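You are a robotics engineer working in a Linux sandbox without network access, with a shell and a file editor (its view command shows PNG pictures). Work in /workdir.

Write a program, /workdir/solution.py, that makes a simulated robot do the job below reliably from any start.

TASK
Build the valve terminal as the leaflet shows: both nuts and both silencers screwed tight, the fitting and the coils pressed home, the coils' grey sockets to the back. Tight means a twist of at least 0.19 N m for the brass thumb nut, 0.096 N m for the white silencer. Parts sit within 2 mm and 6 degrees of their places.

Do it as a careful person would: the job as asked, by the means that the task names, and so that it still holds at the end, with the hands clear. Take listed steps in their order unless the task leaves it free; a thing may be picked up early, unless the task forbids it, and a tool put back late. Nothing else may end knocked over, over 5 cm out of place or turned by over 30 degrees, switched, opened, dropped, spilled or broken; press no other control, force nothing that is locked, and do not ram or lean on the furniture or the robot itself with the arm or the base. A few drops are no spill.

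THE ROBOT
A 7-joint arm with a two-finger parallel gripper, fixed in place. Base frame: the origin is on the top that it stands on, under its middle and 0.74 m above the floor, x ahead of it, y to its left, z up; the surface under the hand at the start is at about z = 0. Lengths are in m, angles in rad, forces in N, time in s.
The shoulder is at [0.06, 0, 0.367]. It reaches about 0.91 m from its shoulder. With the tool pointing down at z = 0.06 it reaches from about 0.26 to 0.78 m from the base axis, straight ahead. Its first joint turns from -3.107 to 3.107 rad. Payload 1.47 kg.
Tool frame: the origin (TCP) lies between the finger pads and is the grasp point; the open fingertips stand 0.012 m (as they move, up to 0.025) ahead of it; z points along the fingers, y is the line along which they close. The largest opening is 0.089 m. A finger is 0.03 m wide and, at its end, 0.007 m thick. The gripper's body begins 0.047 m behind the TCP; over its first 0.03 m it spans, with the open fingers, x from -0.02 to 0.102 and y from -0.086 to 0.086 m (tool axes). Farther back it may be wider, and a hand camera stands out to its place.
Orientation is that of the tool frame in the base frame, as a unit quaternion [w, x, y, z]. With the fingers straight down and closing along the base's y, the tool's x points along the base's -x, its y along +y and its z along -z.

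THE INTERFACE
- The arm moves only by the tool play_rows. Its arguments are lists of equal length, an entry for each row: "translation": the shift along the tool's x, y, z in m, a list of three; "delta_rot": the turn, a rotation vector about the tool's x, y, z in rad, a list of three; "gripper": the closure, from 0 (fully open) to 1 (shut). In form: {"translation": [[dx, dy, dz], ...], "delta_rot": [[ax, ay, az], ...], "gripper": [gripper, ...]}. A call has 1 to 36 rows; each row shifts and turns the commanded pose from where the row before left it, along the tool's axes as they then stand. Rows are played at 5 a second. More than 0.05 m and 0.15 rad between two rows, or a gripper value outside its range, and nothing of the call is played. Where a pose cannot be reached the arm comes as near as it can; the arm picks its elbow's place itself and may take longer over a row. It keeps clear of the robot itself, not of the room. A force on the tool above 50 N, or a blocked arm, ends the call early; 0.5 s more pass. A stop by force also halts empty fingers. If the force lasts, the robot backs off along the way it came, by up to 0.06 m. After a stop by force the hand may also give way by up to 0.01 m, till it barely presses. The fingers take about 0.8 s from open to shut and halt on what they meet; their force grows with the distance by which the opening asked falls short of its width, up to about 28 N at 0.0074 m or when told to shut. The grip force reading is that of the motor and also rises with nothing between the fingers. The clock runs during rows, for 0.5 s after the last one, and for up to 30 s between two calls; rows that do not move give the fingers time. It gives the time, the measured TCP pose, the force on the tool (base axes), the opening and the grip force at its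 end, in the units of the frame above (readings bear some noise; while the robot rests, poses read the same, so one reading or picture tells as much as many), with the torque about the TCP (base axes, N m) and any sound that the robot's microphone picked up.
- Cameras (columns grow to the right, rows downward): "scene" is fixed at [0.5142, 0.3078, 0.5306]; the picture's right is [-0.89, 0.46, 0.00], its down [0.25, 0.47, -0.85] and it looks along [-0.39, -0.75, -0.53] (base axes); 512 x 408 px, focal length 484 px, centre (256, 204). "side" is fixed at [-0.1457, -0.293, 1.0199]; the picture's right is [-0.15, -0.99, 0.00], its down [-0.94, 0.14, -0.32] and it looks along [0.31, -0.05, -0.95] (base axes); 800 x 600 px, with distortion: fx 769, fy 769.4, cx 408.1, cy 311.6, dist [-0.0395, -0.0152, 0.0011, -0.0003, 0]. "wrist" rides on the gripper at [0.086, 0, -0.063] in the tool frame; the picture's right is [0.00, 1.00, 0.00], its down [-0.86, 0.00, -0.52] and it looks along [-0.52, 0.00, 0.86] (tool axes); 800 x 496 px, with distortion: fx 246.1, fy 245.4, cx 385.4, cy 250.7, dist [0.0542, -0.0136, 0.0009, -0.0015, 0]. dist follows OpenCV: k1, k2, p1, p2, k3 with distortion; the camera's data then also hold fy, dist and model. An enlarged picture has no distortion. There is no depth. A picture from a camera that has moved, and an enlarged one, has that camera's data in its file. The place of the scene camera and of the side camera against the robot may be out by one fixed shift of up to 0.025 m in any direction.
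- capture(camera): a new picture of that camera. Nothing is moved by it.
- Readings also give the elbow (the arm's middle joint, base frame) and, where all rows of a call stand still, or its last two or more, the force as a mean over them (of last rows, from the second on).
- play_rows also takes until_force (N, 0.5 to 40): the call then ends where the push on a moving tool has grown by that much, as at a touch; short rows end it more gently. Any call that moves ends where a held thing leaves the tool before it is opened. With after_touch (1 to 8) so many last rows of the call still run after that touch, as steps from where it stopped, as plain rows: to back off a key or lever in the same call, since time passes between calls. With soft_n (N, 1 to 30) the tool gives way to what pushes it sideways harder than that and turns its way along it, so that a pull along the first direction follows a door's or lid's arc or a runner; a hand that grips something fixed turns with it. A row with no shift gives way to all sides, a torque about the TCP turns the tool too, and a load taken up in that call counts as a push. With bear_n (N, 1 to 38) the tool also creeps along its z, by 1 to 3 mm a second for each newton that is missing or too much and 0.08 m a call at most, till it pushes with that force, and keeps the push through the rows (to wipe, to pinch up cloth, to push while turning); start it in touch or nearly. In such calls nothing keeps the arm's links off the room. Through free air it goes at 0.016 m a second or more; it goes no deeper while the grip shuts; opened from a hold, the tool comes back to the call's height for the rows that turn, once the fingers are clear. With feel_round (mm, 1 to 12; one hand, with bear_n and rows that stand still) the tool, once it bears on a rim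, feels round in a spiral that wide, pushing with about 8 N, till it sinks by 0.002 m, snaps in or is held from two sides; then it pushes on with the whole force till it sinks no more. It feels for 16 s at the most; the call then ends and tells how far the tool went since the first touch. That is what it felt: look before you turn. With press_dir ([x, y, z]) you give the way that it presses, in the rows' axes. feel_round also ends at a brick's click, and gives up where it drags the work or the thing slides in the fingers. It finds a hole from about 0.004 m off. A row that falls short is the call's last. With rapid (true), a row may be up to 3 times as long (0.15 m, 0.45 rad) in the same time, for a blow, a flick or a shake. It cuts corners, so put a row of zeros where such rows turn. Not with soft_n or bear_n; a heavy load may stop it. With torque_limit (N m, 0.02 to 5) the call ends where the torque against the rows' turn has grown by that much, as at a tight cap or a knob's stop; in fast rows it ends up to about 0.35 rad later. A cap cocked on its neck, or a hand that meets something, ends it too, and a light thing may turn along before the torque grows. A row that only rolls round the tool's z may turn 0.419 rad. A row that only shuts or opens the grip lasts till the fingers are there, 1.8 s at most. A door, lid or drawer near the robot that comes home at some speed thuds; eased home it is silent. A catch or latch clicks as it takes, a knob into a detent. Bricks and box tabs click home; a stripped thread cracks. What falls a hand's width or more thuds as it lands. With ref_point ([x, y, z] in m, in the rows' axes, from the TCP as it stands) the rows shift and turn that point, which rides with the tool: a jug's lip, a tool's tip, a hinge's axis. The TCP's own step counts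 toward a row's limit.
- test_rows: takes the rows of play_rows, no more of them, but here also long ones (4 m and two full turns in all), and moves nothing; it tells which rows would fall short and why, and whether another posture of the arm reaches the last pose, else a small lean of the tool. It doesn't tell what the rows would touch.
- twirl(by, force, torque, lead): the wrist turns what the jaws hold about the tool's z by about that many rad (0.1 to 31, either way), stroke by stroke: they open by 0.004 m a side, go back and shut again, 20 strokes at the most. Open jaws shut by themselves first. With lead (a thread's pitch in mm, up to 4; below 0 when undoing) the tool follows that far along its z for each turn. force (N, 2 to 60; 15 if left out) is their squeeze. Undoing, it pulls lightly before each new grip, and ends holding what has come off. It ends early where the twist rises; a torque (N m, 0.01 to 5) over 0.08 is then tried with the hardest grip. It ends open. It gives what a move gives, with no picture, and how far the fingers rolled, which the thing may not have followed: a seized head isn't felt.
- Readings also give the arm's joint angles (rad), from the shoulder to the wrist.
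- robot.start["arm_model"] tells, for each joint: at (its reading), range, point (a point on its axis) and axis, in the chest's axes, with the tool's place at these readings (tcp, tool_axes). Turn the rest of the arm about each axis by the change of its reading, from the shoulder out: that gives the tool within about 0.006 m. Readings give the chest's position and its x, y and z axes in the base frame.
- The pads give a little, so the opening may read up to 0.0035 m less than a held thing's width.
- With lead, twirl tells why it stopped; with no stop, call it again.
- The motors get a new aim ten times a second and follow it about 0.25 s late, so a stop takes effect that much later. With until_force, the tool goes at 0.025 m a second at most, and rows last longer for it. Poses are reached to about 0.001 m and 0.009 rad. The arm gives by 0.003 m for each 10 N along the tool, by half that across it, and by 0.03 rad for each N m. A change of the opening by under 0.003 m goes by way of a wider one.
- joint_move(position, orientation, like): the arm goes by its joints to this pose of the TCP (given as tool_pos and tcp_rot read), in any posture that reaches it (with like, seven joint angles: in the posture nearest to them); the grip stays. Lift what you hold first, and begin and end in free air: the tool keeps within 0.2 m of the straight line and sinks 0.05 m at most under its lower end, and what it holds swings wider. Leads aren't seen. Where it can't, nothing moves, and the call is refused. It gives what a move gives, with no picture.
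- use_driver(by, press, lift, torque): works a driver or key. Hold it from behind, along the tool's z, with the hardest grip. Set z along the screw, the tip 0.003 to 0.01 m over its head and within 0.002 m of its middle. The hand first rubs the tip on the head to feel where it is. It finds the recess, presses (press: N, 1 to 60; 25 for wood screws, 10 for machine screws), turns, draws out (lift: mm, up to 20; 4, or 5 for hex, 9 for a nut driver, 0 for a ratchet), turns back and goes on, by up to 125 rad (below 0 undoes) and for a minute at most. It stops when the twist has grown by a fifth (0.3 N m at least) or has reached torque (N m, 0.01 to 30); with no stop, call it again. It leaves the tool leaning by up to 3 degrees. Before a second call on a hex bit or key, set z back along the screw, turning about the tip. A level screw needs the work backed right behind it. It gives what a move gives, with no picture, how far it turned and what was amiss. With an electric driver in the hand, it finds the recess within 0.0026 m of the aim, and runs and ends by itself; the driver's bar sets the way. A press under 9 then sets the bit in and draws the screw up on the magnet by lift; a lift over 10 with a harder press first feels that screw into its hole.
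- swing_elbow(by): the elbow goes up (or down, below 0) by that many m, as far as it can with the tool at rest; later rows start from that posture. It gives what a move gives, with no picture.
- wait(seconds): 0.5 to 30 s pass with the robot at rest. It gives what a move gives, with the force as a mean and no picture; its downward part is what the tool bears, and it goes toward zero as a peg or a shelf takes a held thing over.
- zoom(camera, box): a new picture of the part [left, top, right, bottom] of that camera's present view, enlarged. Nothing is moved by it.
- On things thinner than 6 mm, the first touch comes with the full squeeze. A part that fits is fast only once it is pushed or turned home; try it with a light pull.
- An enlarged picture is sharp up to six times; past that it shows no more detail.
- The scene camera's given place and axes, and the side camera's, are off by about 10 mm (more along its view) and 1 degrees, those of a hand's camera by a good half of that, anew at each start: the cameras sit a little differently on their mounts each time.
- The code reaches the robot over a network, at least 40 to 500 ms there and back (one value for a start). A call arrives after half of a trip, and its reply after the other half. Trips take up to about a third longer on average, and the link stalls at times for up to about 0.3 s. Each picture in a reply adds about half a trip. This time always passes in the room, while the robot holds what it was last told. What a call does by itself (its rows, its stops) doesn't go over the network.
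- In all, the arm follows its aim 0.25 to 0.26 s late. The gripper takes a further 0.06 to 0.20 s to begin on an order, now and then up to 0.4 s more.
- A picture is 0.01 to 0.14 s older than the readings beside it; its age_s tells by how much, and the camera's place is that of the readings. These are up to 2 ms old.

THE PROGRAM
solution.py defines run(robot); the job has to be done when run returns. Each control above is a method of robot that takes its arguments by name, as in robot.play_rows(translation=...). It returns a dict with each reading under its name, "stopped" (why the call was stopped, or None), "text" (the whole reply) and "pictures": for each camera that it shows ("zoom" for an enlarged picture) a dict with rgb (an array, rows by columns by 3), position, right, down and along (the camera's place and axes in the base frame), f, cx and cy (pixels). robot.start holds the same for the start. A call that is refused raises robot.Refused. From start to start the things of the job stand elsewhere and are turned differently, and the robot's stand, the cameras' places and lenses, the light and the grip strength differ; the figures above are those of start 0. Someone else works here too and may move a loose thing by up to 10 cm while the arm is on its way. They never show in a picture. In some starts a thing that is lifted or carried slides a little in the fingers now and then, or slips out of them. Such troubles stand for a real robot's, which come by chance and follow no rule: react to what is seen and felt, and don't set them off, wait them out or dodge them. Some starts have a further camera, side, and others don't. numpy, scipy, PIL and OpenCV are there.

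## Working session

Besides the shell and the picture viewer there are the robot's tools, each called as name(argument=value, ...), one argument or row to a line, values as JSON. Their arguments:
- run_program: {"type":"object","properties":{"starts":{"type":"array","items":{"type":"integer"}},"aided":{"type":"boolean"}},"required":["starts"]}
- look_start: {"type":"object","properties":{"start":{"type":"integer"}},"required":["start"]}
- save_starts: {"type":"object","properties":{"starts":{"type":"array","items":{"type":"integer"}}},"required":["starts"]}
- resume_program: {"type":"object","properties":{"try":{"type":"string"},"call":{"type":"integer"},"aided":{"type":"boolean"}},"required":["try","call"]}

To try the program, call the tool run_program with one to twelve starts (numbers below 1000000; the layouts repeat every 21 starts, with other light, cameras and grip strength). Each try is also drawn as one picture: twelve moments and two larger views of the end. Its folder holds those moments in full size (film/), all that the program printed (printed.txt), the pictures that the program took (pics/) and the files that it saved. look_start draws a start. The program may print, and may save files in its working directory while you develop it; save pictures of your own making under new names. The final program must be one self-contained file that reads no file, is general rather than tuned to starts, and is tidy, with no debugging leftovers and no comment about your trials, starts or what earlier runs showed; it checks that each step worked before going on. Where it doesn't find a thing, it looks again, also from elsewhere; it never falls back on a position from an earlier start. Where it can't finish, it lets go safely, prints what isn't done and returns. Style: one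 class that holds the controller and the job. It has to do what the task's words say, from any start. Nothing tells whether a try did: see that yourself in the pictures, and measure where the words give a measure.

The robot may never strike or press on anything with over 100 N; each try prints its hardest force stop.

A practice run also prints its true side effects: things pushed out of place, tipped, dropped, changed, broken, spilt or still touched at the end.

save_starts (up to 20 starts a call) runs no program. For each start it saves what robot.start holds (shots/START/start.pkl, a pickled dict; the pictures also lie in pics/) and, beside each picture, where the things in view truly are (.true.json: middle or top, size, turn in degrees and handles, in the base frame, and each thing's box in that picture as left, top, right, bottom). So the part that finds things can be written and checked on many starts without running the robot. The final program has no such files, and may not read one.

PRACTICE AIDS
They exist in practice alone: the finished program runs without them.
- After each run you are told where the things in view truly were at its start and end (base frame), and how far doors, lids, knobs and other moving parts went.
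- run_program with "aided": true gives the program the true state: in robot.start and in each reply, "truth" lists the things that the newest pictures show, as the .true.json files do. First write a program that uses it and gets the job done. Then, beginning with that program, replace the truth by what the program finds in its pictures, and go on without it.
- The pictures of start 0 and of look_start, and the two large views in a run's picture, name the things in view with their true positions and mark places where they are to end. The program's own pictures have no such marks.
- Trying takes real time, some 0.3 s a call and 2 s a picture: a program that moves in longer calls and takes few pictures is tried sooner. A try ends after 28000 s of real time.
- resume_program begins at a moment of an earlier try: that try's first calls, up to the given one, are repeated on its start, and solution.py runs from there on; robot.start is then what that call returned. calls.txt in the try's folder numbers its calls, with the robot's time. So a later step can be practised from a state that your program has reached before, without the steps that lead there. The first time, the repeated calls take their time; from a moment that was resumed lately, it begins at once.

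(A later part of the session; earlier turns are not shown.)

View /workdir/tmp/a.png

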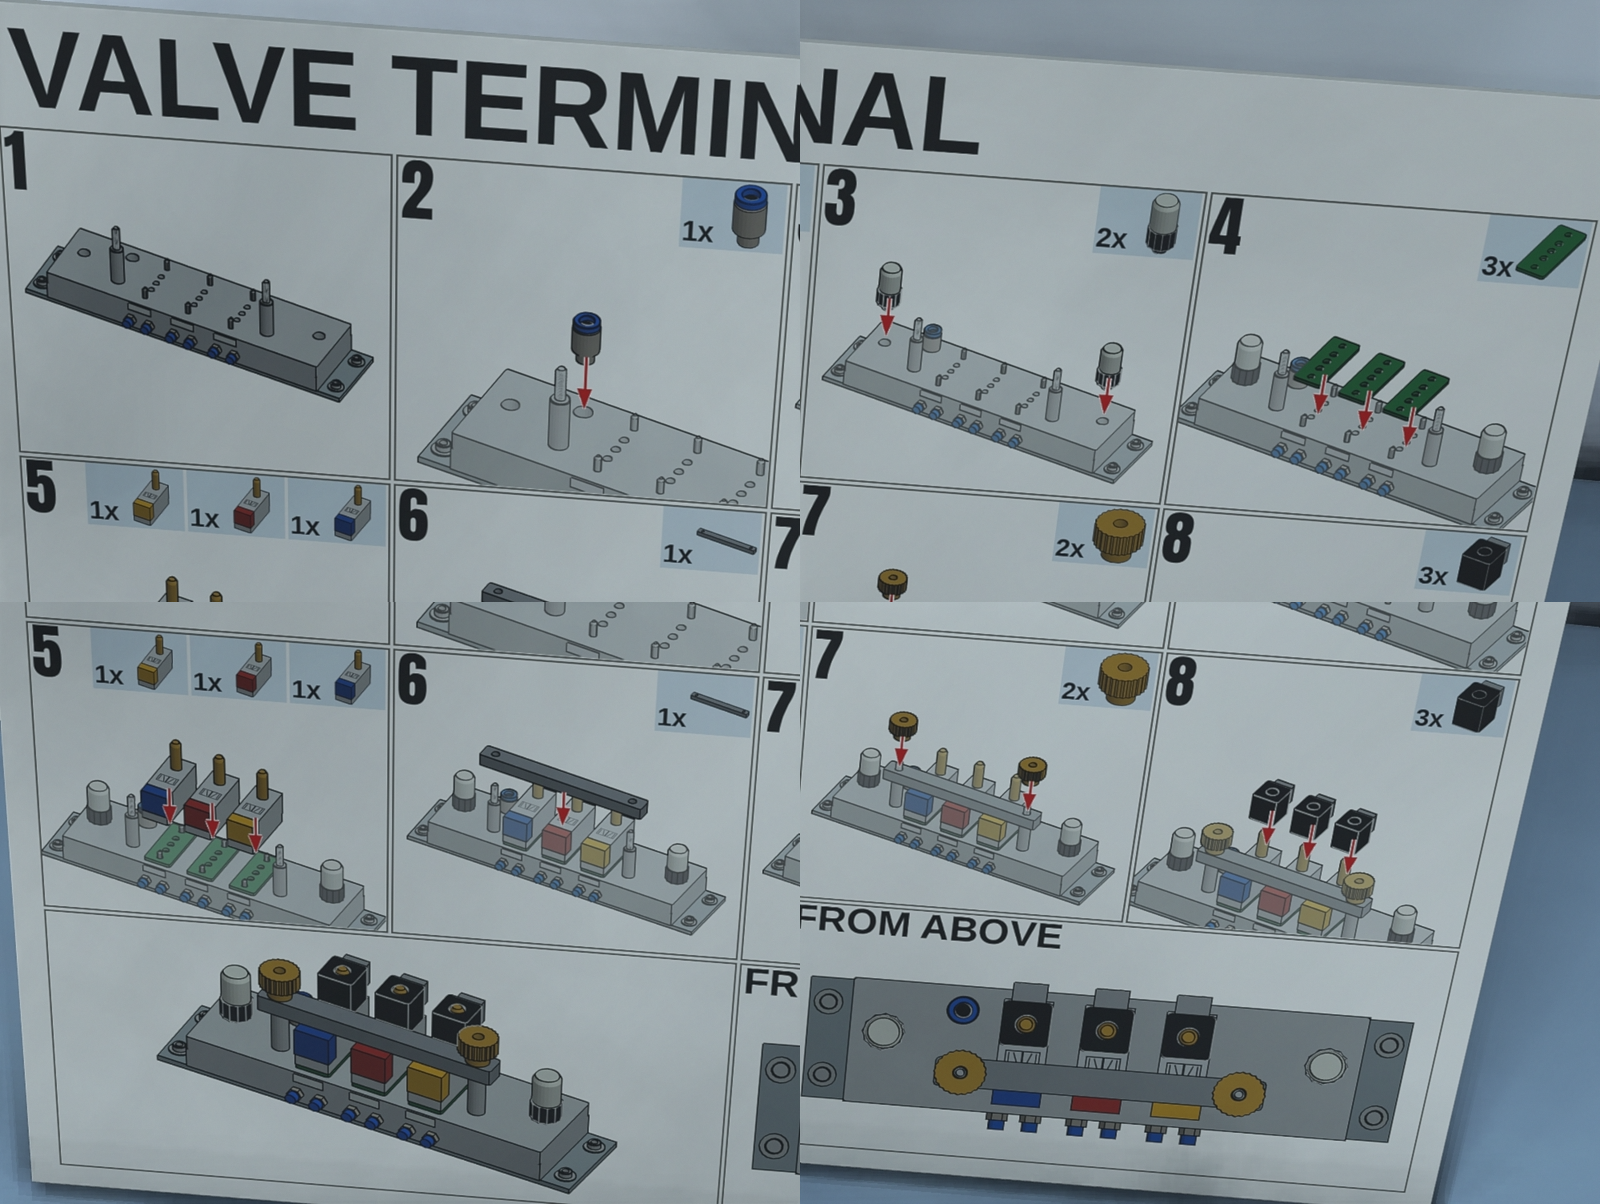

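View /workdir/tmp/b.png

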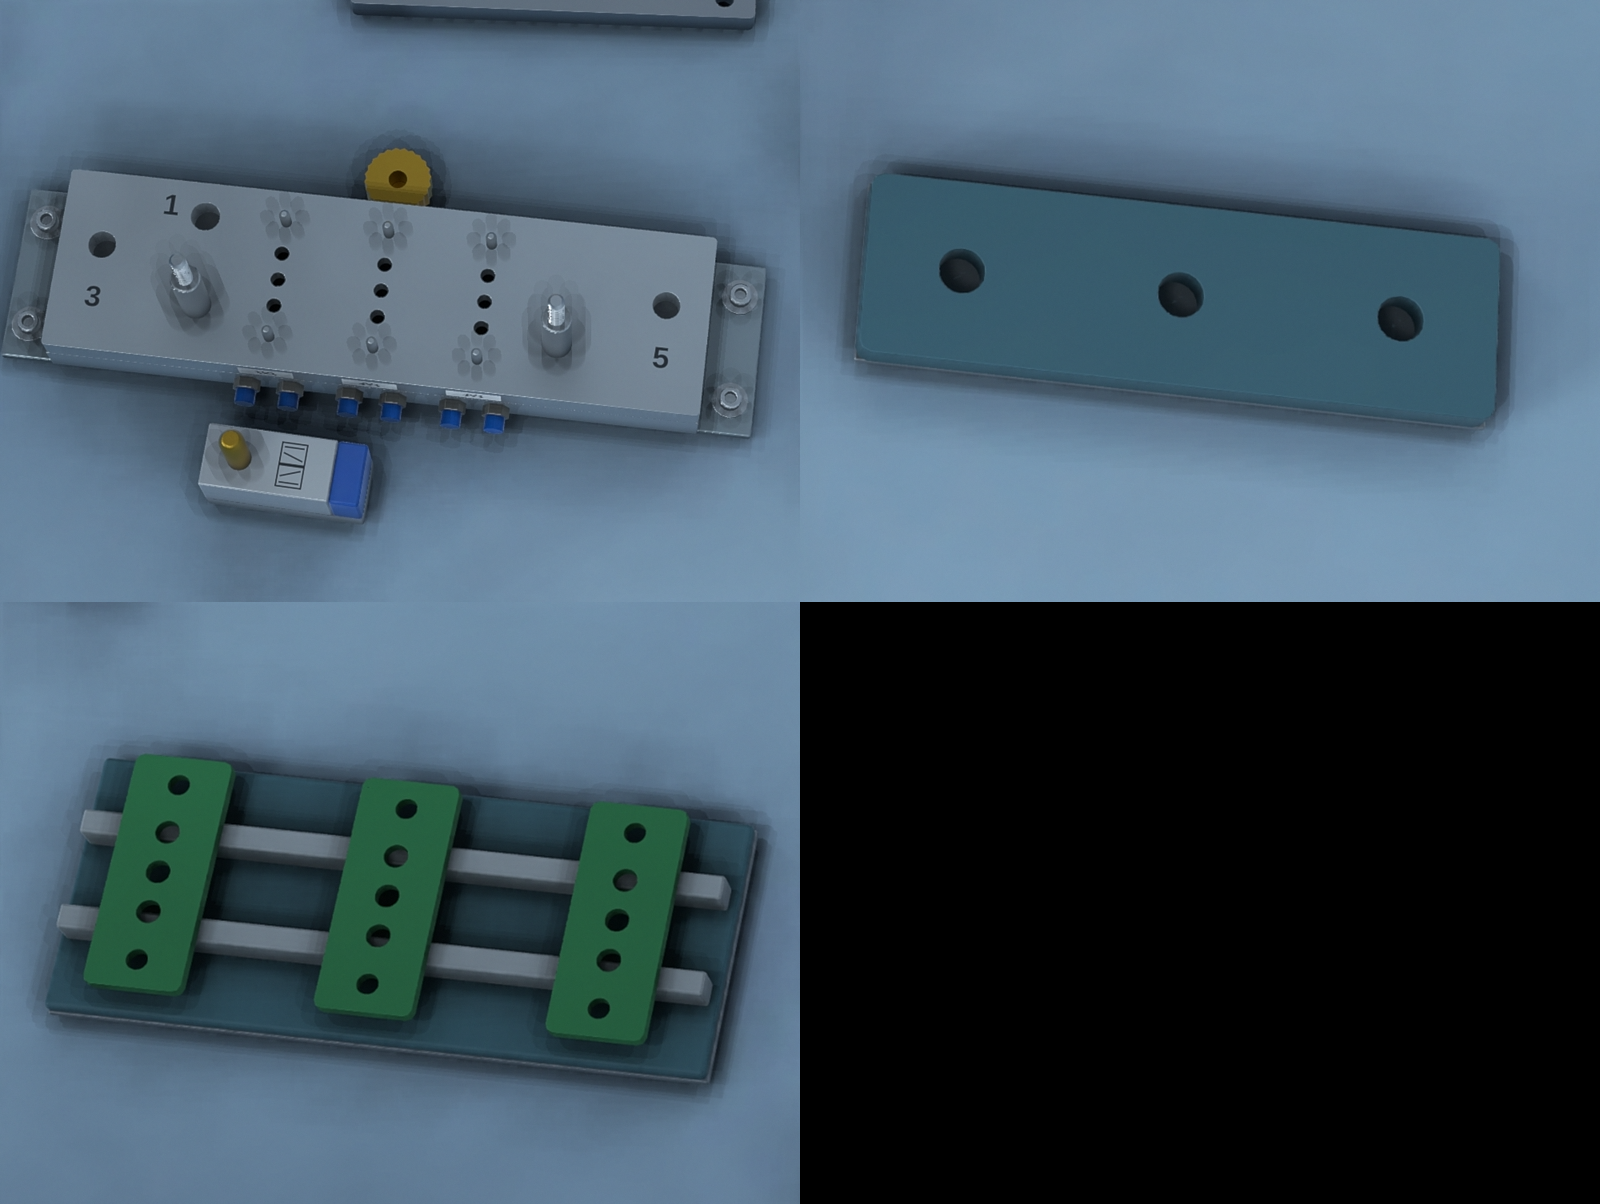

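```bash
cd /workdir; python3 - <<'E'
import json,numpy as np
for s in range(20):
    T={}
    for c in ['scene','side','wrist']:
        for t in json.load(open(f'/workdir/shots/{s}/pics/000_{c}.true.json'))['things']:
            T[(t['name'],tuple(t['centre']))]=t
    L=[t for t in T.values() if t['name']=='leaflet']
    print(s,'leaf',[(t['centre'][:2],t['yaw']) for t in L],' '.join(f"{t['name'].split()[-1][:3]}{np.hypot(t['centre'][0]-.06,t['centre'][1]):.2f}@{np.degrees(np.arctan2(t['centre'][1],t['centre'][0]-.06)):.0f}" for t in T.values() if t['name']!='leaflet' and (not 0.27<np.hypot(t['centre'][0]-.06,t['centre'][1])<0.70 or abs(np.degrees(np.arctan2(t['centre'][1],t['centre'][0]-.06)))>75)))
import pickle
d=pickle.load(open('shots/7/start.pkl','rb'))['pictures']['side']
z=json.load(open('runs/003_start7/pics/005_zoom.json'))
def bp(z,u,v,h):
    r=np.array(z['along'])+np.array(z['right'])*(u-z['cx'])/z['f']+np.array(z['down'])*(v-z['cy'])/z['f']
    p=np.array(z['position']);return p+r*(h-p[2])/r[2]
for u,v in [(381,291),(102,244),(666,305),(205,216)]: print(bp(z,u,v,0.03))
E
cat > solution.py <<'E'
import numpy as np, time, pickle
from scipy.spatial.transform import Rotation as Rot
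def Rq(q): return Rot.from_quat([q[1],q[2],q[3],q[0]]).as_matrix()
def down(yaw):
    c,s=np.cos(yaw),np.sin(yaw)
    return np.array([[-c,-s,0],[-s,c,0],[0,0,-1.]])
def run(robot):
    st={'r':robot.start,'p':np.array(robot.start['tool_pos']),'R':Rq(robot.start['tcp_rot'])}
    def goto(p,R,g=0,step=0.04,**kw):
        p0,R0=st['p'],st['R']
        w=Rot.from_matrix(R0.T@R).as_rotvec(); d=np.array(p)-p0
        n=int(max(1,np.ceil(np.linalg.norm(d)/step),np.ceil(np.linalg.norm(w)/0.14)))
        T=[];Rc=R0
        for i in range(n):
            T.append((Rc.T@d/n).tolist()); Rc=Rc@Rot.from_rotvec(w/n).as_matrix()
        t=time.time()
        r=robot.play_rows(translation=T,delta_rot=[(w/n).tolist()]*n,gripper=[g]*n,**kw)
        st['p'],st['R']=np.array(p,float),R
        print('goto',n,round(time.time()-t,2),'err mm',np.round((np.array(r['tool_pos'])-p)*1000,1),'rot',np.round(Rot.from_matrix(R.T@Rq(r['tcp_rot'])).as_rotvec(),4),list(r['pictures']),r['clock'],r['finger_gap'])
        return r
    def zoom(cam,box):
        t=time.time()
        r=robot.zoom(camera=cam,box=box)
        print('zoom',round(time.time()-t,2),r['text'][:300], r['pictures']['zoom']['rgb'].shape,list(r))
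    r=goto([0.45,-0.1,0.25],down(0))
    print(r['text']);print({k:v for k,v in r.items() if k not in('pictures','text')})
    t=time.time(); r=robot.wait(seconds=1);print(r['text'],time.time()-t)
    t=time.time(); r=robot.capture(camera='wrist');print(r['text'],time.time()-t)
    r=goto([0.5,-0.05,0.13],down(0.8))
    r=robot.wait(seconds=1);print(r['tool_pos'],r['tcp_rot'])
    zoom('wrist',[200,0,600,248])
    zoom('wrist',[0,0,800,496])
    zoom('wrist',[330,300,460,380])
    for g in (0.2,0.4,0.6,0.8,1.0):
        r=goto([0.5,-0.05,0.13],down(0.8),g)
        print(r['finger_force'])
    print(robot.test_rows(translation=[[-0.5,0,0]],delta_rot=[[0,0,0]],gripper=[0]))
E
```

```text
0 leaf [([0.498, -0.381], -93.0)] pla0.18@-10 pla0.20@-25 val0.34@-82 pla0.22@-38 coi0.40@-91 nut0.51@-89 nut0.79@-80 fit0.60@-97
1 leaf [] pla0.23@35 pla0.25@22 val0.22@-31 coi0.80@-24 nut0.75@-16 fit0.82@-20 res0.25@22
2 leaf [] pla0.21@46 val0.22@-9 pla0.22@32 pla0.24@19 val0.26@-31 coi0.71@-21 sil0.78@-19
3 leaf [] val0.25@17 bar0.21@-16 coi0.77@-26 nut0.72@-19
4 leaf [] pla0.25@18 val0.27@39 coi0.77@-40 sil0.83@-37
5 leaf [] val0.79@17 coi0.26@49 nut0.19@-76 sil0.25@-13 fit0.12@24
6 leaf [] pla0.17@34 pla0.20@21 val0.25@-40 pla0.24@13 nut0.80@-34 sil0.75@-34 sil0.80@-25
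7 leaf [] val0.19@5 coi0.78@-36 coi0.80@-27 fit0.76@-21
8 leaf [] val0.73@17 coi0.25@24 fit0.25@-27
9 leaf [([0.428, 0.506], 1.0)] val0.24@31 val0.43@82 coi0.81@26 sil0.25@12 sil0.74@24 fit0.76@33
10 leaf [([0.656, 0.144], -45.0)] pla0.26@34 pla0.25@22 val0.24@-38 pla0.25@9 nut0.75@-6 sil0.76@-29
11 leaf [] pla0.26@8 val0.17@-90 val0.20@-55 val0.14@-20 coi0.51@-96 fit0.52@-90
12 leaf [] pla0.16@19 pla0.20@7 pla0.24@-2 coi0.81@-42 nut0.73@-23 nut0.75@-40 res0.20@7
13 leaf [([0.555, -0.343], -90.0)] pla0.20@-5 pla0.19@-21 pla0.19@-37 sil0.53@-88 fit0.73@-79
14 leaf [] val0.21@11 val0.22@40 bar0.25@-21 fit0.77@-23
15 leaf [([0.568, 0.139], -46.0)] pla0.26@49 pla0.25@37 val0.24@-49 pla0.25@25 sil0.73@-14
16 leaf [] pla0.16@21 pla0.14@0 val0.28@-93 pla0.15@-21 val0.39@-86 coi0.54@-91 sil0.53@-85 hol0.56@-79
17 leaf [] val0.13@-17 coi0.74@-28 nut0.77@-16
18 leaf [([0.645, 0.137], -45.0)] val0.24@-13 val0.18@40 coi0.74@-24 nut0.25@4 sil0.72@-11 fit0.73@-35
19 leaf [([0.584, 0.103], -47.0)] val0.15@20 nut0.74@-29 sil0.74@-24 sil0.76@-36
[ 0.46664519 -0.08616559  0.03      ]
[ 0.39600848 -0.00622171  0.03      ]
[ 0.54630289 -0.15667474  0.03      ]
[ 0.43276526 -0.02134113  0.03      ]
```

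run_program(
  starts=[7],
)

```text
start 7: the program ran to its end; ended at 17 s after 14 calls; force stops 0; side effects: none; picture: runs/004_start7/film.png
truly, at the start (base frame, m): green seal plate middle [0.296, 0.178, 0.018], turned -45.0 degrees; blue valve middle [0.388, -0.13, 0.029], turned 43.0 degrees; green seal plate middle [0.334, 0.14, 0.018], turned -45.0 degrees; red valve middle [0.34, 0.282, 0.029], turned 149.0 degrees; green seal plate middle [0.372, 0.102, 0.018], turned -45.0 degrees; yellow valve middle [0.249, 0.016, 0.029], turned -134.0 degrees; clamp bar middle [0.582, -0.041, 0.006], turned -41.0 degrees; black solenoid coil middle [0.698, -0.456, 0.013], turned -121.0 degrees; black solenoid coil middle [0.635, -0.162, 0.013], turned 68.0 degrees; black solenoid coil middle [0.776, -0.366, 0.013], turned -83.0 degrees; brass thumb nut middle [0.487, -0.067, 0.011], turned -124.0 degrees; brass thumb nut middle [0.409, -0.277, 0.011], turned 62.0 degrees; white silencer middle [0.725, -0.134, 0.022], turned -155.0 degrees; white silencer middle [0.342, -0.189, 0.022], turned -105.0 degrees; blue supply fitting middle [0.769, -0.266, 0.014], turned -67.0 degrees; seal rest middle [0.334, 0.14, 0.008], turned -45.0 degrees
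truly, at the end (base frame, m): green seal plate middle [0.296, 0.178, 0.018], turned -45.0 degrees; blue valve middle [0.388, -0.13, 0.029], turned 43.0 degrees; green seal plate middle [0.334, 0.14, 0.018], turned -45.0 degrees; red valve middle [0.34, 0.282, 0.029], turned 149.0 degrees; green seal plate middle [0.372, 0.102, 0.018], turned -45.0 degrees; yellow valve middle [0.249, 0.016, 0.029], turned -134.0 degrees; clamp bar middle [0.582, -0.041, 0.006], turned -41.0 degrees; black solenoid coil middle [0.698, -0.456, 0.013], turned -121.0 degrees; black solenoid coil middle [0.635, -0.162, 0.013], turned 68.0 degrees; black solenoid coil middle [0.776, -0.366, 0.013], turned -83.0 degrees; brass thumb nut middle [0.487, -0.067, 0.011], turned -124.0 degrees; brass thumb nut middle [0.409, -0.277, 0.011], turned 62.0 degrees; white silencer middle [0.725, -0.134, 0.022], turned -155.0 degrees; white silencer middle [0.342, -0.189, 0.022], turned -105.0 degrees; blue supply fitting middle [0.769, -0.266, 0.014], turned -67.0 degrees; leaflet middle [0.723, 0.053, 0.133], turned -44.0 degrees
.1886, 0.593]
joints allow a turn about the tool's z of: [6.283, -0.349]
chest position: [-0.0001, -0.0, 0.3669]
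chest axes: [[1.0, 0.0, 0.0], [0.0, 1.0, 0.0], [0.0, 0.0, 1.0]]
{'stopped': None, 'clock': 2.0, 'tool_pos': [0.449, -0.1012, 0.2505], 'tcp_rot': [0.0, -0.001, 1.0, 0.001], 'ft_force': [0.3, -0.8, 0.3], 'wrist_torque': [0.01, -0.03, 0.02], 'finger_gap': 0.0886, 'finger_force': 0.1, 'joint angles': [1.227, -0.716, -1.354, 2.351, -0.787, 1.124, -2.794], 'elbow': [0.0474, -0.1886, 0.593], "joints allow a turn about the tool's z of": [6.283, -0.349], 'chest position': [-0.0001, -0.0, 0.3669], 'chest axes': [[1.0, 0.0, 0.0], [0.0, 1.0, 0.0], [0.0, 0.0, 1.0]]}
clock: 3.8
tool_pos: [0.4492, -0.1009, 0.2508]
tcp_rot: [0.0, 0.0, 1.0, 0.0]
ft_force: [0.9, -0.6, 0.1]
mean force: [-0.33, -0.02, 0.01]
wrist_torque: [0.04, 0.04, 0.02]
finger_gap: 0.0886
finger_force: 0.1
joint angles: [1.227, -0.714, -1.353, 2.353, -0.787, 1.124, -2.791]
elbow: [0.0476, -0.1915, 0.5972]
chest position: [-0.0001, -0.0, 0.3669]
chest axes: [[1.0, 0.0, 0.0], [0.0, 1.0, 0.0], [0.0, 0.0, 1.0]] 0.4269368648529053
taken 1.0232725143432617
goto 6 0.84 err mm [-8.4 -8.6 19.3] rot [ 0.0023 -0.0055  0.123 ] [] 6.5 0.0886
[0.4918, -0.0587, 0.1497] [0.002, -0.331, 0.944, -0.001]
zoom 0.86 2.06 times; it has an f, cx and cy of its own (499, 800, 3) ['stopped', 'text', '2.06 times; it has an f, cx and cy of its own', 'pictures']
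zoom 0.76 1.00 times; it has an f, cx and cy of its own (499, 800, 3) ['stopped', 'text', '1.00 times; it has an f, cx and cy of its own', 'pictures']
zoom 0.81 6.19 times; it has an f, cx and cy of its own (499, 800, 3) ['stopped', 'text', '6.19 times; it has an f, cx and cy of its own', 'pictures']
goto 1 0.42 err mm [-8.2 -8.7 19.7] rot [ 0.0034 -0.0029  0.1255] [] 11.6 0.0708
0.0
goto 1 0.5 err mm [-8.2 -8.7 19.6] rot [ 0.0034 -0.0029  0.1255] [] 13.0 0.0529
0.1
goto 1 0.49 err mm [-8.2 -8.7 19.6] rot [ 0.0034 -0.0029  0.1255] [] 14.3 0.0362
0.0
goto 1 0.4 err mm [-8.3 -8.7 19.6] rot [ 0.0034 -0.0029  0.1255] [] 15.6 0.0183
0.0
goto 1 0.43 err mm [-8.3 -8.7 19.5] rot [ 0.0034 -0.0029  0.1255] [] 16.9 0.0
22.4
{'stopped': None, 'text': 'would fall short: row 1 (row 1: joint 7 at its end (1 is at the shoulder); short by 0.249 m and 0.0 rad; no clear posture reaches the last pose from here)', 'would fall short': 'row 1 (row 1: joint 7 at its end (1 is at the shoulder); short by 0.249 m and 0.0 rad; no clear posture reaches the last pose from here)', 'pictures': {}}
```

```bash
cd /workdir; cat runs/004_start7/printed.txt | head -14; cat runs/004_start7/calls.txt; ls runs/004_start7/pics runs/004_start7/film; python3 - <<'E'
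import cv2,numpy as np,glob
f=sorted(glob.glob('/workdir/runs/004_start7/pics/*.png'))[3:]
print(f)
I=[cv2.imread(x)[:496] for x in f]
cv2.imwrite('/workdir/tmp/a.png',np.vstack([np.hstack(I[:2]),np.hstack(I[2:4])]))
E
```

```text
goto 6 0.67 err mm [-1.  -1.2  0.5] rot [-0.002  0.    -0.002] [] 2.0 0.0886
clock: 2.0
tool_pos: [0.449, -0.1012, 0.2505]
tcp_rot: [0.0, -0.001, 1.0, 0.001]
ft_force: [0.3, -0.8, 0.3]
wrist_torque: [0.01, -0.03, 0.02]
finger_gap: 0.0886
finger_force: 0.1
joint angles: [1.227, -0.716, -1.354, 2.351, -0.787, 1.124, -2.794]
elbow: [0.0474, -0.1886, 0.593]
joints allow a turn about the tool's z of: [6.283, -0.349]
chest position: [-0.0001, -0.0, 0.3669]
chest axes: [[1.0, 0.0, 0.0], [0.0, 1.0, 0.0], [0.0, 0.0, 1.0]]
{'stopped': None, 'clock': 2.0, 'tool_pos': [0.449, -0.1012, 0.2505], 'tcp_rot': [0.0, -0.001, 1.0, 0.001], 'ft_force': [0.3, -0.8, 0.3], 'wrist_torque': [0.01, -0.03, 0.02], 'finger_gap': 0.0886, 'finger_force': 0.1, 'joint angles': [1.227, -0.716, -1.354, 2.351, -0.787, 1.124, -2.794], 'elbow': [0.0474, -0.1886, 0.593], "joints allow a turn about the tool's z of": [6.283, -0.349], 'chest position': [-0.0001, -0.0, 0.3669], 'chest axes': [[1.0, 0.0, 0.0], [0.0, 1.0, 0.0], [0.0, 0.0, 1.0]]}
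1 2.0 s play_rows
2 3.8 s wait
3 4.2 s capture
4 6.5 s play_rows
5 8.4 s wait
6 8.8 s zoom
7 9.3 s zoom
8 9.9 s zoom
9 11.6 s play_rows
10 13.0 s play_rows
11 14.3 s play_rows
12 15.6 s play_rows
13 16.9 s play_rows
14 17.2 s test_rows
runs/004_start7/film:
00_0s.png
01_0s.png
02_7s.png
03_7s.png
04_7s.png
05_7s.png
06_13s.png
07_13s.png
08_13s.png
09_13s.png
10_17s.png
11_17s.png

runs/004_start7/pics:
000_scene.json
000_scene.png
000_side.json
000_side.png
000_wrist.json
000_wrist.png
003_wrist.json
003_wrist.png
007_zoom.json
007_zoom.png
008_zoom.json
008_zoom.png
009_zoom.json
009_zoom.png
['/workdir/runs/004_start7/pics/003_wrist.png', '/workdir/runs/004_start7/pics/007_zoom.png', '/workdir/runs/004_start7/pics/008_zoom.png', '/workdir/runs/004_start7/pics/009_zoom.png']
```

View /workdir/tmp/a.png

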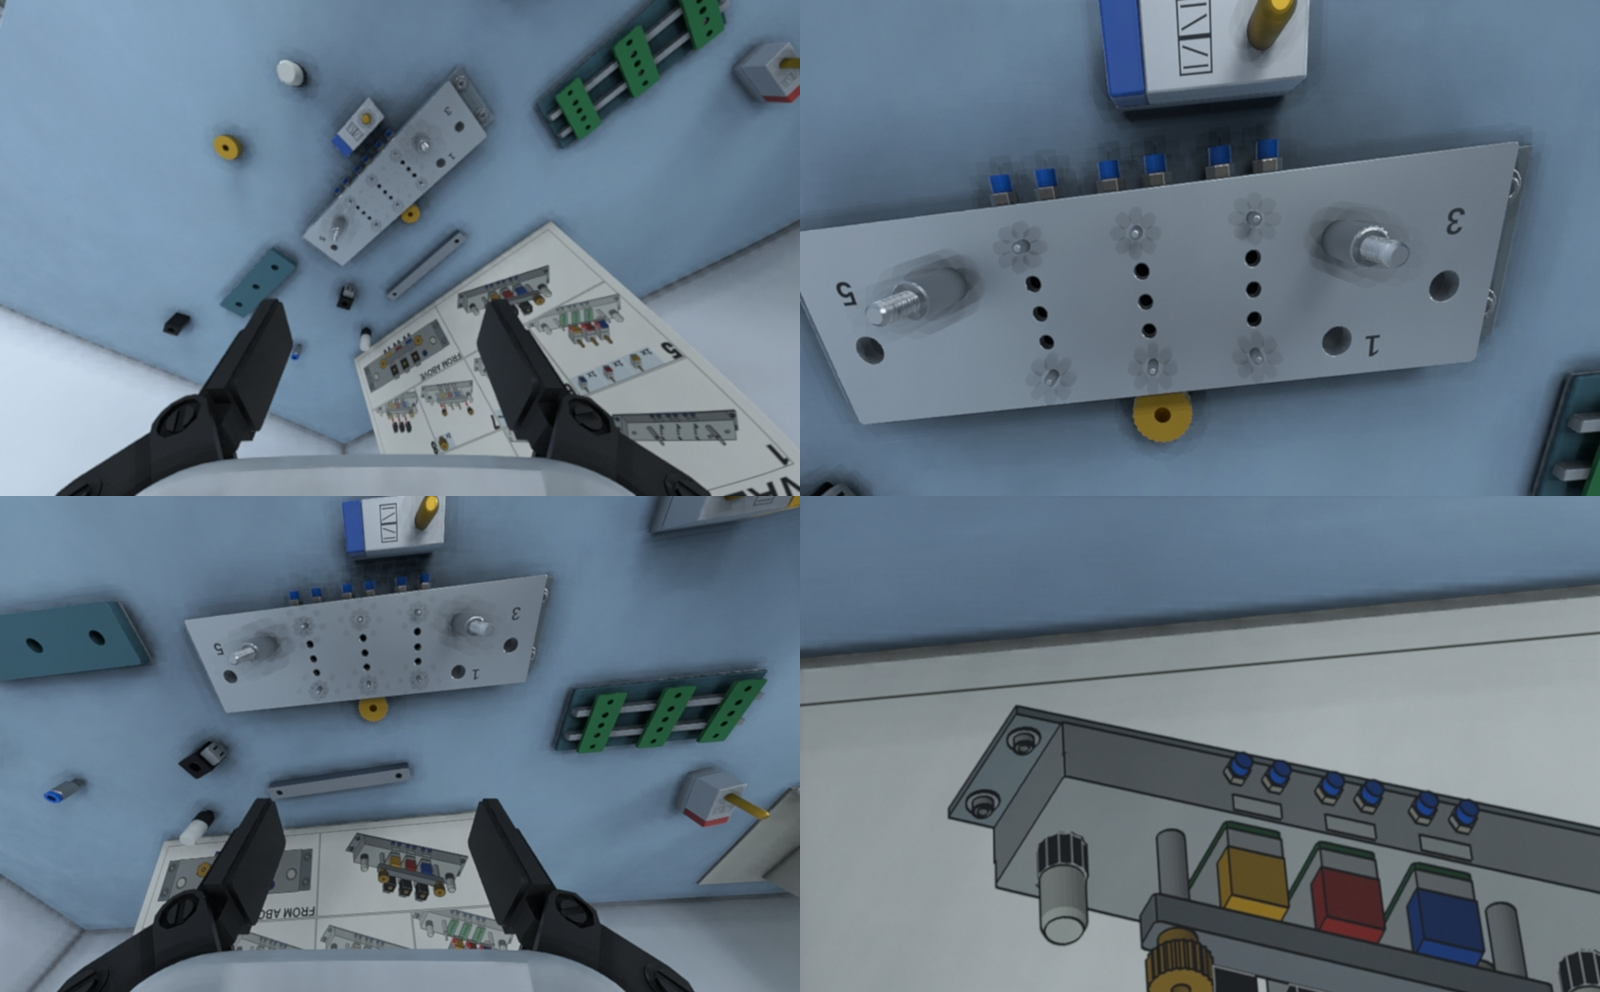

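View /workdir/runs/004_start7/film.png

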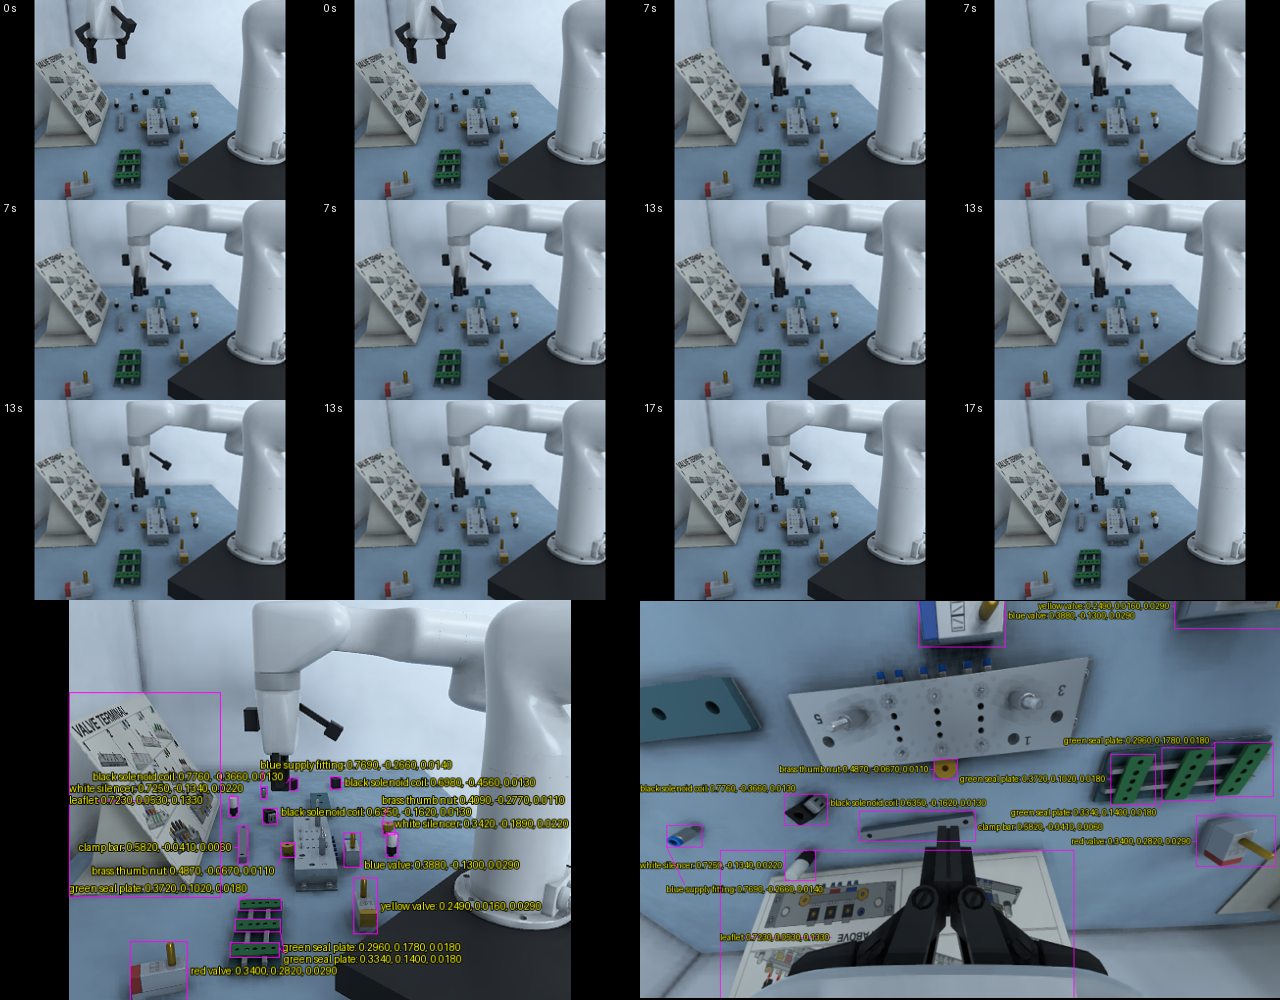

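```bash
cd /workdir; mkdir -p dev; cat > dev/base0.py <<'E'
import numpy as np, time, pickle, cv2
from scipy.spatial.transform import Rotation as Rot
np.set_printoptions(precision=4,suppress=True,linewidth=160)
def Rq(q): return Rot.from_quat([q[1],q[2],q[3],q[0]]).as_matrix()
def qR(R):
    x,y,z,w=Rot.from_matrix(R).as_quat(); return [w,x,y,z]
def rv(w): return cv2.Rodrigues(np.asarray(w,float))[0]
def lg(R): return Rot.from_matrix(R).as_rotvec()
def tool(yaw,pitch=0):
    """yaw: heading of the tool's x (camera side)."""
    c,s=np.cos(yaw),np.sin(yaw)
    return np.array([[c,s,0],[s,-c,0],[0,0,-1.]])@rv([0,pitch,0])
class Arm:
    def __init__(s,robot):
        s.robot=robot; st=robot.start; s.r=st
        s.p=np.array(st['tool_pos']); s.R=Rq(st['tcp_rot']); s.g=0.
        s.log=[]
        m=st.get('arm_model')
        if m:
            s.at=np.array(m['at']); s.rng=np.array(m['range']); s.pt=np.array(m['point'])+st['chest position']; s.ax=np.array(m['axis']); s.ax/=np.linalg.norm(s.ax,axis=1)[:,None]
            s.t0=np.array(m['tcp'])+st['chest position']; s.R0=np.array(m['tool_axes']).T
    def fk(s,q):
        R=np.eye(3); t=np.zeros(3); P=[];A=[]
        for i in range(7):
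            P.append(R@s.pt[i]+t);A.append(R@s.ax[i])
            Ri=rv(s.ax[i]*(q[i]-s.at[i])); t=t+R@(s.pt[i]-Ri@s.pt[i]); R=R@Ri
        return R@s.t0+t,R@s.R0,np.array(P),np.array(A)
    def ik(s,p,R):
        az=np.arctan2(p[1],p[0]-0.06); yaw=np.arctan2(R[1,0],R[0,0])
        q=np.array([az,0.2,0,1.9,0,1.0,(az-yaw+np.pi)%(2*np.pi)-np.pi])
        for it in range(60):
            t,Rc,P,A=s.fk(q); e=np.r_[p-t,lg(R@Rc.T)]
            if np.linalg.norm(e)<1e-4: break
            J=np.vstack([np.cross(A,t-P).T,A.T]); J[:,2]=0
            dq=J.T@np.linalg.solve(J@J.T+1e-4*np.eye(6),e); dq*=min(1,0.4/np.abs(dq).max())
            q=q+dq; q[6]=(q[6]+np.pi)%(2*np.pi)-np.pi; q[:6]=np.clip(q[:6],s.rng[:6,0],s.rng[:6,1])
        return q,np.linalg.norm(e)
    def keep(s,r):
        if 'tool_pos' in r: s.r=r
        return r
    @property
    def mp(s): return np.array(s.r['tool_pos'])
    @property
    def mR(s): return Rq(s.r['tcp_rot'])
    def jump(s,p,R):
        p=np.array(p,float); q,e=s.ik(p,R); t=time.time(); c=s.r['clock']
        try: r=s.keep(s.robot.joint_move(position=p.tolist(),orientation=qR(R),like=q.tolist()))
        except s.robot.Refused as x:
            print('refused',p,q,e,x); return None
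        s.p,s.R=p,R
        print('jump',round(time.time()-t,1),round(r['clock']-c,1),'e',round(e,4),'err',(s.mp-p)*1e3,lg(R.T@s.mR),'dq',np.array(r['joint angles'])-q,r['stopped'])
        return r
    def goto(s,p,R=None,g=None,step=0.04,hold=0,quiet=False,**kw):
        R=s.R if R is None else R; s.g=s.g if g is None else g
        p=np.array(p,float); w=lg(s.R.T@R); d=p-s.p
        n=int(max(1,np.ceil(np.linalg.norm(d)/step),np.ceil(np.linalg.norm(w)/0.14)))
        T=[];Rc=s.R
        for i in range(n):
            T.append((Rc.T@d/n).tolist()); Rc=Rc@rv(w/n)
        r=s.keep(s.robot.play_rows(translation=T+[[0,0,0]]*hold,delta_rot=[(w/n).tolist()]*n+[[0,0,0]]*hold,gripper=[s.g]*(n+hold),**kw))
        s.p,s.R=p,R
        if not quiet: print('goto',n,'err',(s.mp-p)*1e3,lg(R.T@s.mR),r['stopped'])
        return r
    def snap(s,box=None,cam='wrist',tag=''):
        r=s.robot.zoom(camera=cam,box=box) if box is not None else s.robot.capture(camera=cam)
        pic=dict(list(r['pictures'].values())[0]); pic.update(tp=s.mp,tq=s.r['tcp_rot'],q=s.r['joint angles'],gap=s.r['finger_gap'],tag=tag,cam=cam,box=box)
        s.log.append(pic); return pic
    def save(s): pickle.dump(s.log,open('log.pkl','wb'))
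E
cat > dev/e1.py <<'E'
def run(robot):
    a=Arm(robot); M=np.array([0.4666,-0.0862,0.03]); y0=-np.pi/4
    a.goto(a.p+[0,0,0.05])
    for k,(yaw,h,pitch) in enumerate([(y0-np.pi/2,0.14,0),(y0-np.pi/2,0.2,0),(y0,0.2,0),(y0+np.pi/2,0.2,0),(y0+np.pi/2,0.14,0),(y0+np.pi-0.3,0.2,0),(y0+np.pi/2,0.22,0.4),(y0-np.pi/2,0.17,-0.4)]):
        R=tool(yaw,pitch); p=M+[0,0,h+0.063]-R@[0.086,0,-0.063]+R[:,0]*[1,1,0]*(0.03 if pitch>=0 else 0.12)
        if a.jump(p,R) is None: continue
        a.keep(robot.wait(seconds=0.5)); print('  wait',(a.mp-p)*1e3)
        if k<3:
            for i in range(3): a.goto(a.p+(p-a.mp),hold=1,quiet=True); print('  corr',(a.mp-p)*1e3,lg(R.T@a.mR))
        a.snap([135,0,635,310],tag='man')
        if k==0: a.snap()
    p=np.array([0.40,0.0,0.15])
    for yaw in (0.85,0.85-np.pi/2):
        a.jump(p+[0,0,0.1],tool(yaw)); a.goto(p)
        for g in (0,0.5,1):
            a.goto(p,g=g,hold=2); a.snap([150,0,450,240],cam='scene',tag='hand'); a.snap([200,240,600,488],tag='fing')
        a.goto(p+[0,0,0.1],g=0)
    a.save()
E
cat dev/base0.py dev/e1.py > solution.py
```

```text
(no output)
```

run_program(
  starts=[7],
)

```text
start 7: the program ran to its end; ended at 84 s after 59 calls; force stops 0; side effects: none; picture: runs/005_start7/film.png
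truly, at the start (base frame, m): green seal plate middle [0.296, 0.178, 0.018], turned -45.0 degrees; blue valve middle [0.388, -0.13, 0.029], turned 43.0 degrees; green seal plate middle [0.334, 0.14, 0.018], turned -45.0 degrees; red valve middle [0.34, 0.282, 0.029], turned 149.0 degrees; green seal plate middle [0.372, 0.102, 0.018], turned -45.0 degrees; yellow valve middle [0.249, 0.016, 0.029], turned -134.0 degrees; clamp bar middle [0.582, -0.041, 0.006], turned -41.0 degrees; black solenoid coil middle [0.698, -0.456, 0.013], turned -121.0 degrees; black solenoid coil middle [0.635, -0.162, 0.013], turned 68.0 degrees; black solenoid coil middle [0.776, -0.366, 0.013], turned -83.0 degrees; brass thumb nut middle [0.487, -0.067, 0.011], turned -124.0 degrees; brass thumb nut middle [0.409, -0.277, 0.011], turned 62.0 degrees; white silencer middle [0.725, -0.134, 0.022], turned -155.0 degrees; white silencer middle [0.342, -0.189, 0.022], turned -105.0 degrees; blue supply fitting middle [0.769, -0.266, 0.014], turned -67.0 degrees; seal rest middle [0.334, 0.14, 0.008], turned -45.0 degrees
truly, at the end (base frame, m): green seal plate middle [0.296, 0.178, 0.018], turned -45.0 degrees; blue valve middle [0.388, -0.13, 0.029], turned 43.0 degrees; green seal plate middle [0.334, 0.14, 0.018], turned -45.0 degrees; red valve middle [0.34, 0.282, 0.029], turned 149.0 degrees; green seal plate middle [0.372, 0.102, 0.018], turned -45.0 degrees; yellow valve middle [0.249, 0.016, 0.029], turned -134.0 degrees; clamp bar middle [0.582, -0.041, 0.006], turned -41.0 degrees; black solenoid coil middle [0.698, -0.456, 0.013], turned -121.0 degrees; black solenoid coil middle [0.635, -0.162, 0.013], turned 68.0 degrees; black solenoid coil middle [0.776, -0.366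, 0.013], turned -83.0 degrees; brass thumb nut middle [0.487, -0.067, 0.011], turned -124.0 degrees; brass thumb nut middle [0.409, -0.277, 0.011], turned 62.0 degrees; white silencer middle [0.725, -0.134, 0.022], turned -155.0 degrees; white silencer middle [0.342, -0.189, 0.022], turned -105.0 degrees; blue supply fitting middle [0.769, -0.266, 0.014], turned -67.0 degrees; seal rest middle [0.334, 0.14, 0.008], turned -45.0 degrees
0.198  0.   ] [-0.0015  0.0037 -0.005 ]
  corr [ 0.002  1.302 -0.2  ] [-0.0015  0.0037 -0.005 ]
  corr [-0.198 -0.398 -0.4  ] [-0.0015  0.0037 -0.0031]
jump 0.4 2.4 e 0.0 err [ 0.402  0.402 -0.1  ] [0.0018 0.0008 0.004 ] dq [ 0.034   0.0004 -0.033   0.0005 -0.0001 -0.0005  0.0028] None
  wait [ 0.202  0.302 -0.5  ]
  corr [0.002 0.202 0.6  ] [-0.0008  0.0018  0.004 ]
  corr [-0.698 -0.598 -0.4  ] [-0.0008  0.0018  0.004 ]
  corr [0.102 0.402 0.1  ] [-0.0008  0.0018  0.004 ]
jump 0.9 3.5 e 0.0 err [0.098 0.202 0.3  ] [-0.0037  0.0015  0.0031] dq [ 0.0072 -0.0005 -0.005  -0.0011 -0.009   0.001   0.0107] None
  wait [0.198 0.102 0.3  ]
  corr [-0.002  0.102 -0.7  ] [-0.0055  0.0023  0.005 ]
  corr [-0.702 -0.498  0.3  ] [-0.0037  0.0015  0.005 ]
  corr [0.298 0.002 0.3  ] [-0.0055  0.0023  0.005 ]
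jump 0.9 3.7 e 0.0 err [-0.102  0.098  0.2  ] [ 0.0011  0.0026 -0.0005] dq [ 0.0321 -0.0022 -0.035   0.0019 -0.     -0.0002 -0.0015] None
  wait [-0.002  0.098  0.2  ]
jump 0.4 1.9 e 0.0 err [-0.102  0.098 -0.1  ] [0.0029 0.0034 0.0014] dq [ 0.0371  0.0012 -0.038  -0.0006  0.0089  0.0007 -0.0065] None
  wait [-0.102  0.098  0.1  ]
jump 0.9 3.0 e 0.0 err [ 0.0726 -0.2686 -0.4   ] [-0.0017  0.001  -0.0015] dq [-0.0031 -0.0003  0.003   0.0017  0.0019 -0.003  -0.0049] None
  wait [-0.0274 -0.1686 -0.3   ]
jump 0.8 2.4 e 0.0 err [-0.5755  0.1245  0.2168] [-0.0017  0.0007  0.0066] dq [ 0.0503 -0.0022 -0.052   0.0032 -0.0081 -0.0036  0.0106] None
  wait [-0.3755  0.2245  0.1168]
jump 1.9 5.3 e 0.0 err [-0.1039  0.3961 -0.3631] [ 0.0025  0.0026 -0.0045] dq [-0.0561 -0.0015  0.058   0.0014  0.0106  0.0002 -0.012 ] None
  wait [-0.1039  0.2961 -0.3631]
jump 1.1 4.3 e 0.0 err [-0.1  0.1 -0.2] [-0.0036 -0.0016 -0.0013] dq [ 0.0449  0.0007 -0.042   0.0015 -0.023  -0.0018  0.0189] None
goto 3 err [1.2 0.9 1.4] [-0.001  -0.0026  0.0006] None
goto 1 err [0.9 1.1 1.4] [-0.0018 -0.0008  0.0006] None
goto 1 err [0.9 1.1 1.4] [-0.0018 -0.0008  0.0006] None
goto 1 err [0.9 1.1 1.3] [-0.0018 -0.0008  0.0006] None
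goto 3 err [ 1.  -0.7  0.3] [-0.0016  0.0036 -0.0039] None
jump 0.8 2.8 e 0.0 err [ 0.  -0.2 -0.2] [0.0026 0.0012 0.0005] dq [-0.0371 -0.0014  0.037   0.0025  0.016  -0.0028 -0.0119] None
goto 3 err [-0.7  1.3 -2.5] [-0.0019  0.0007 -0.0014] None
goto 1 err [-0.7  1.4 -2.3] [ 0.0007  0.0019 -0.0014] None
goto 1 err [-0.7  1.4 -2.3] [ 0.0007  0.0019 -0.0014] None
goto 1 err [-0.7  1.4 -2.4] [ 0.0007  0.0019 -0.0014] None
goto 3 err [-1.2 -0.6  0. ] [ 0.0033  0.003  -0.0014] None
```

```bash
cd /workdir; head -8 runs/005_start7/printed.txt; cat > dev/v.py <<'E'
import cv2,numpy as np,pickle,sys
def sheet(I,cols,out='/workdir/tmp/a.png',w=None):
    if w: I=[cv2.resize(i,(w,int(i.shape[0]*w/i.shape[1])),interpolation=cv2.INTER_AREA) for i in I]
    H=max(i.shape[0] for i in I);W=max(i.shape[1] for i in I)
    I=[cv2.copyMakeBorder(i,0,H-i.shape[0],0,W-i.shape[1],0) for i in I]
    while len(I)%cols: I.append(I[0]*0)
    cv2.imwrite(out,np.vstack([np.hstack(I[i:i+cols]) for i in range(0,len(I),cols)])[:,:,::-1])
def load(run):
    import glob
    d=glob.glob(f'/workdir/runs/{run:03d}_*')[0]
    return pickle.load(open(d+'/log.pkl','rb'))
E
cd dev; python3 -c "
from v import *
L=load(5)
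sheet([p['rgb'] for p in L if p['tag']=='man'],3,w=520)
h=[p['rgb'] for p in L if p['tag']=='hand'];f=[p['rgb'] for p in L if p['tag']=='fing']
sheet([h[0],h[2],h[3],h[5]],2,'/workdir/tmp/b.png')
"
```

```text
goto 2 err [ 0.  -1.3  0.1] [ 0.    -0.002 -0.002] None
jump 1.8 6.3 e 0.0 err [ 0.002 -0.298 -0.2  ] [-0.0034  0.0029 -0.0031] dq [ 0.029   0.0016 -0.028  -0.0038  0.0069  0.0056 -0.0082] None
  wait [ 0.002 -0.198  0.   ]
  corr [ 0.002 -0.198  0.   ] [-0.0015  0.0037 -0.005 ]
  corr [ 0.002  1.302 -0.2  ] [-0.0015  0.0037 -0.005 ]
  corr [-0.198 -0.398 -0.4  ] [-0.0015  0.0037 -0.0031]
jump 0.4 2.4 e 0.0 err [ 0.402  0.402 -0.1  ] [0.0018 0.0008 0.004 ] dq [ 0.034   0.0004 -0.033   0.0005 -0.0001 -0.0005  0.0028] None
  wait [ 0.202  0.302 -0.5  ]
```

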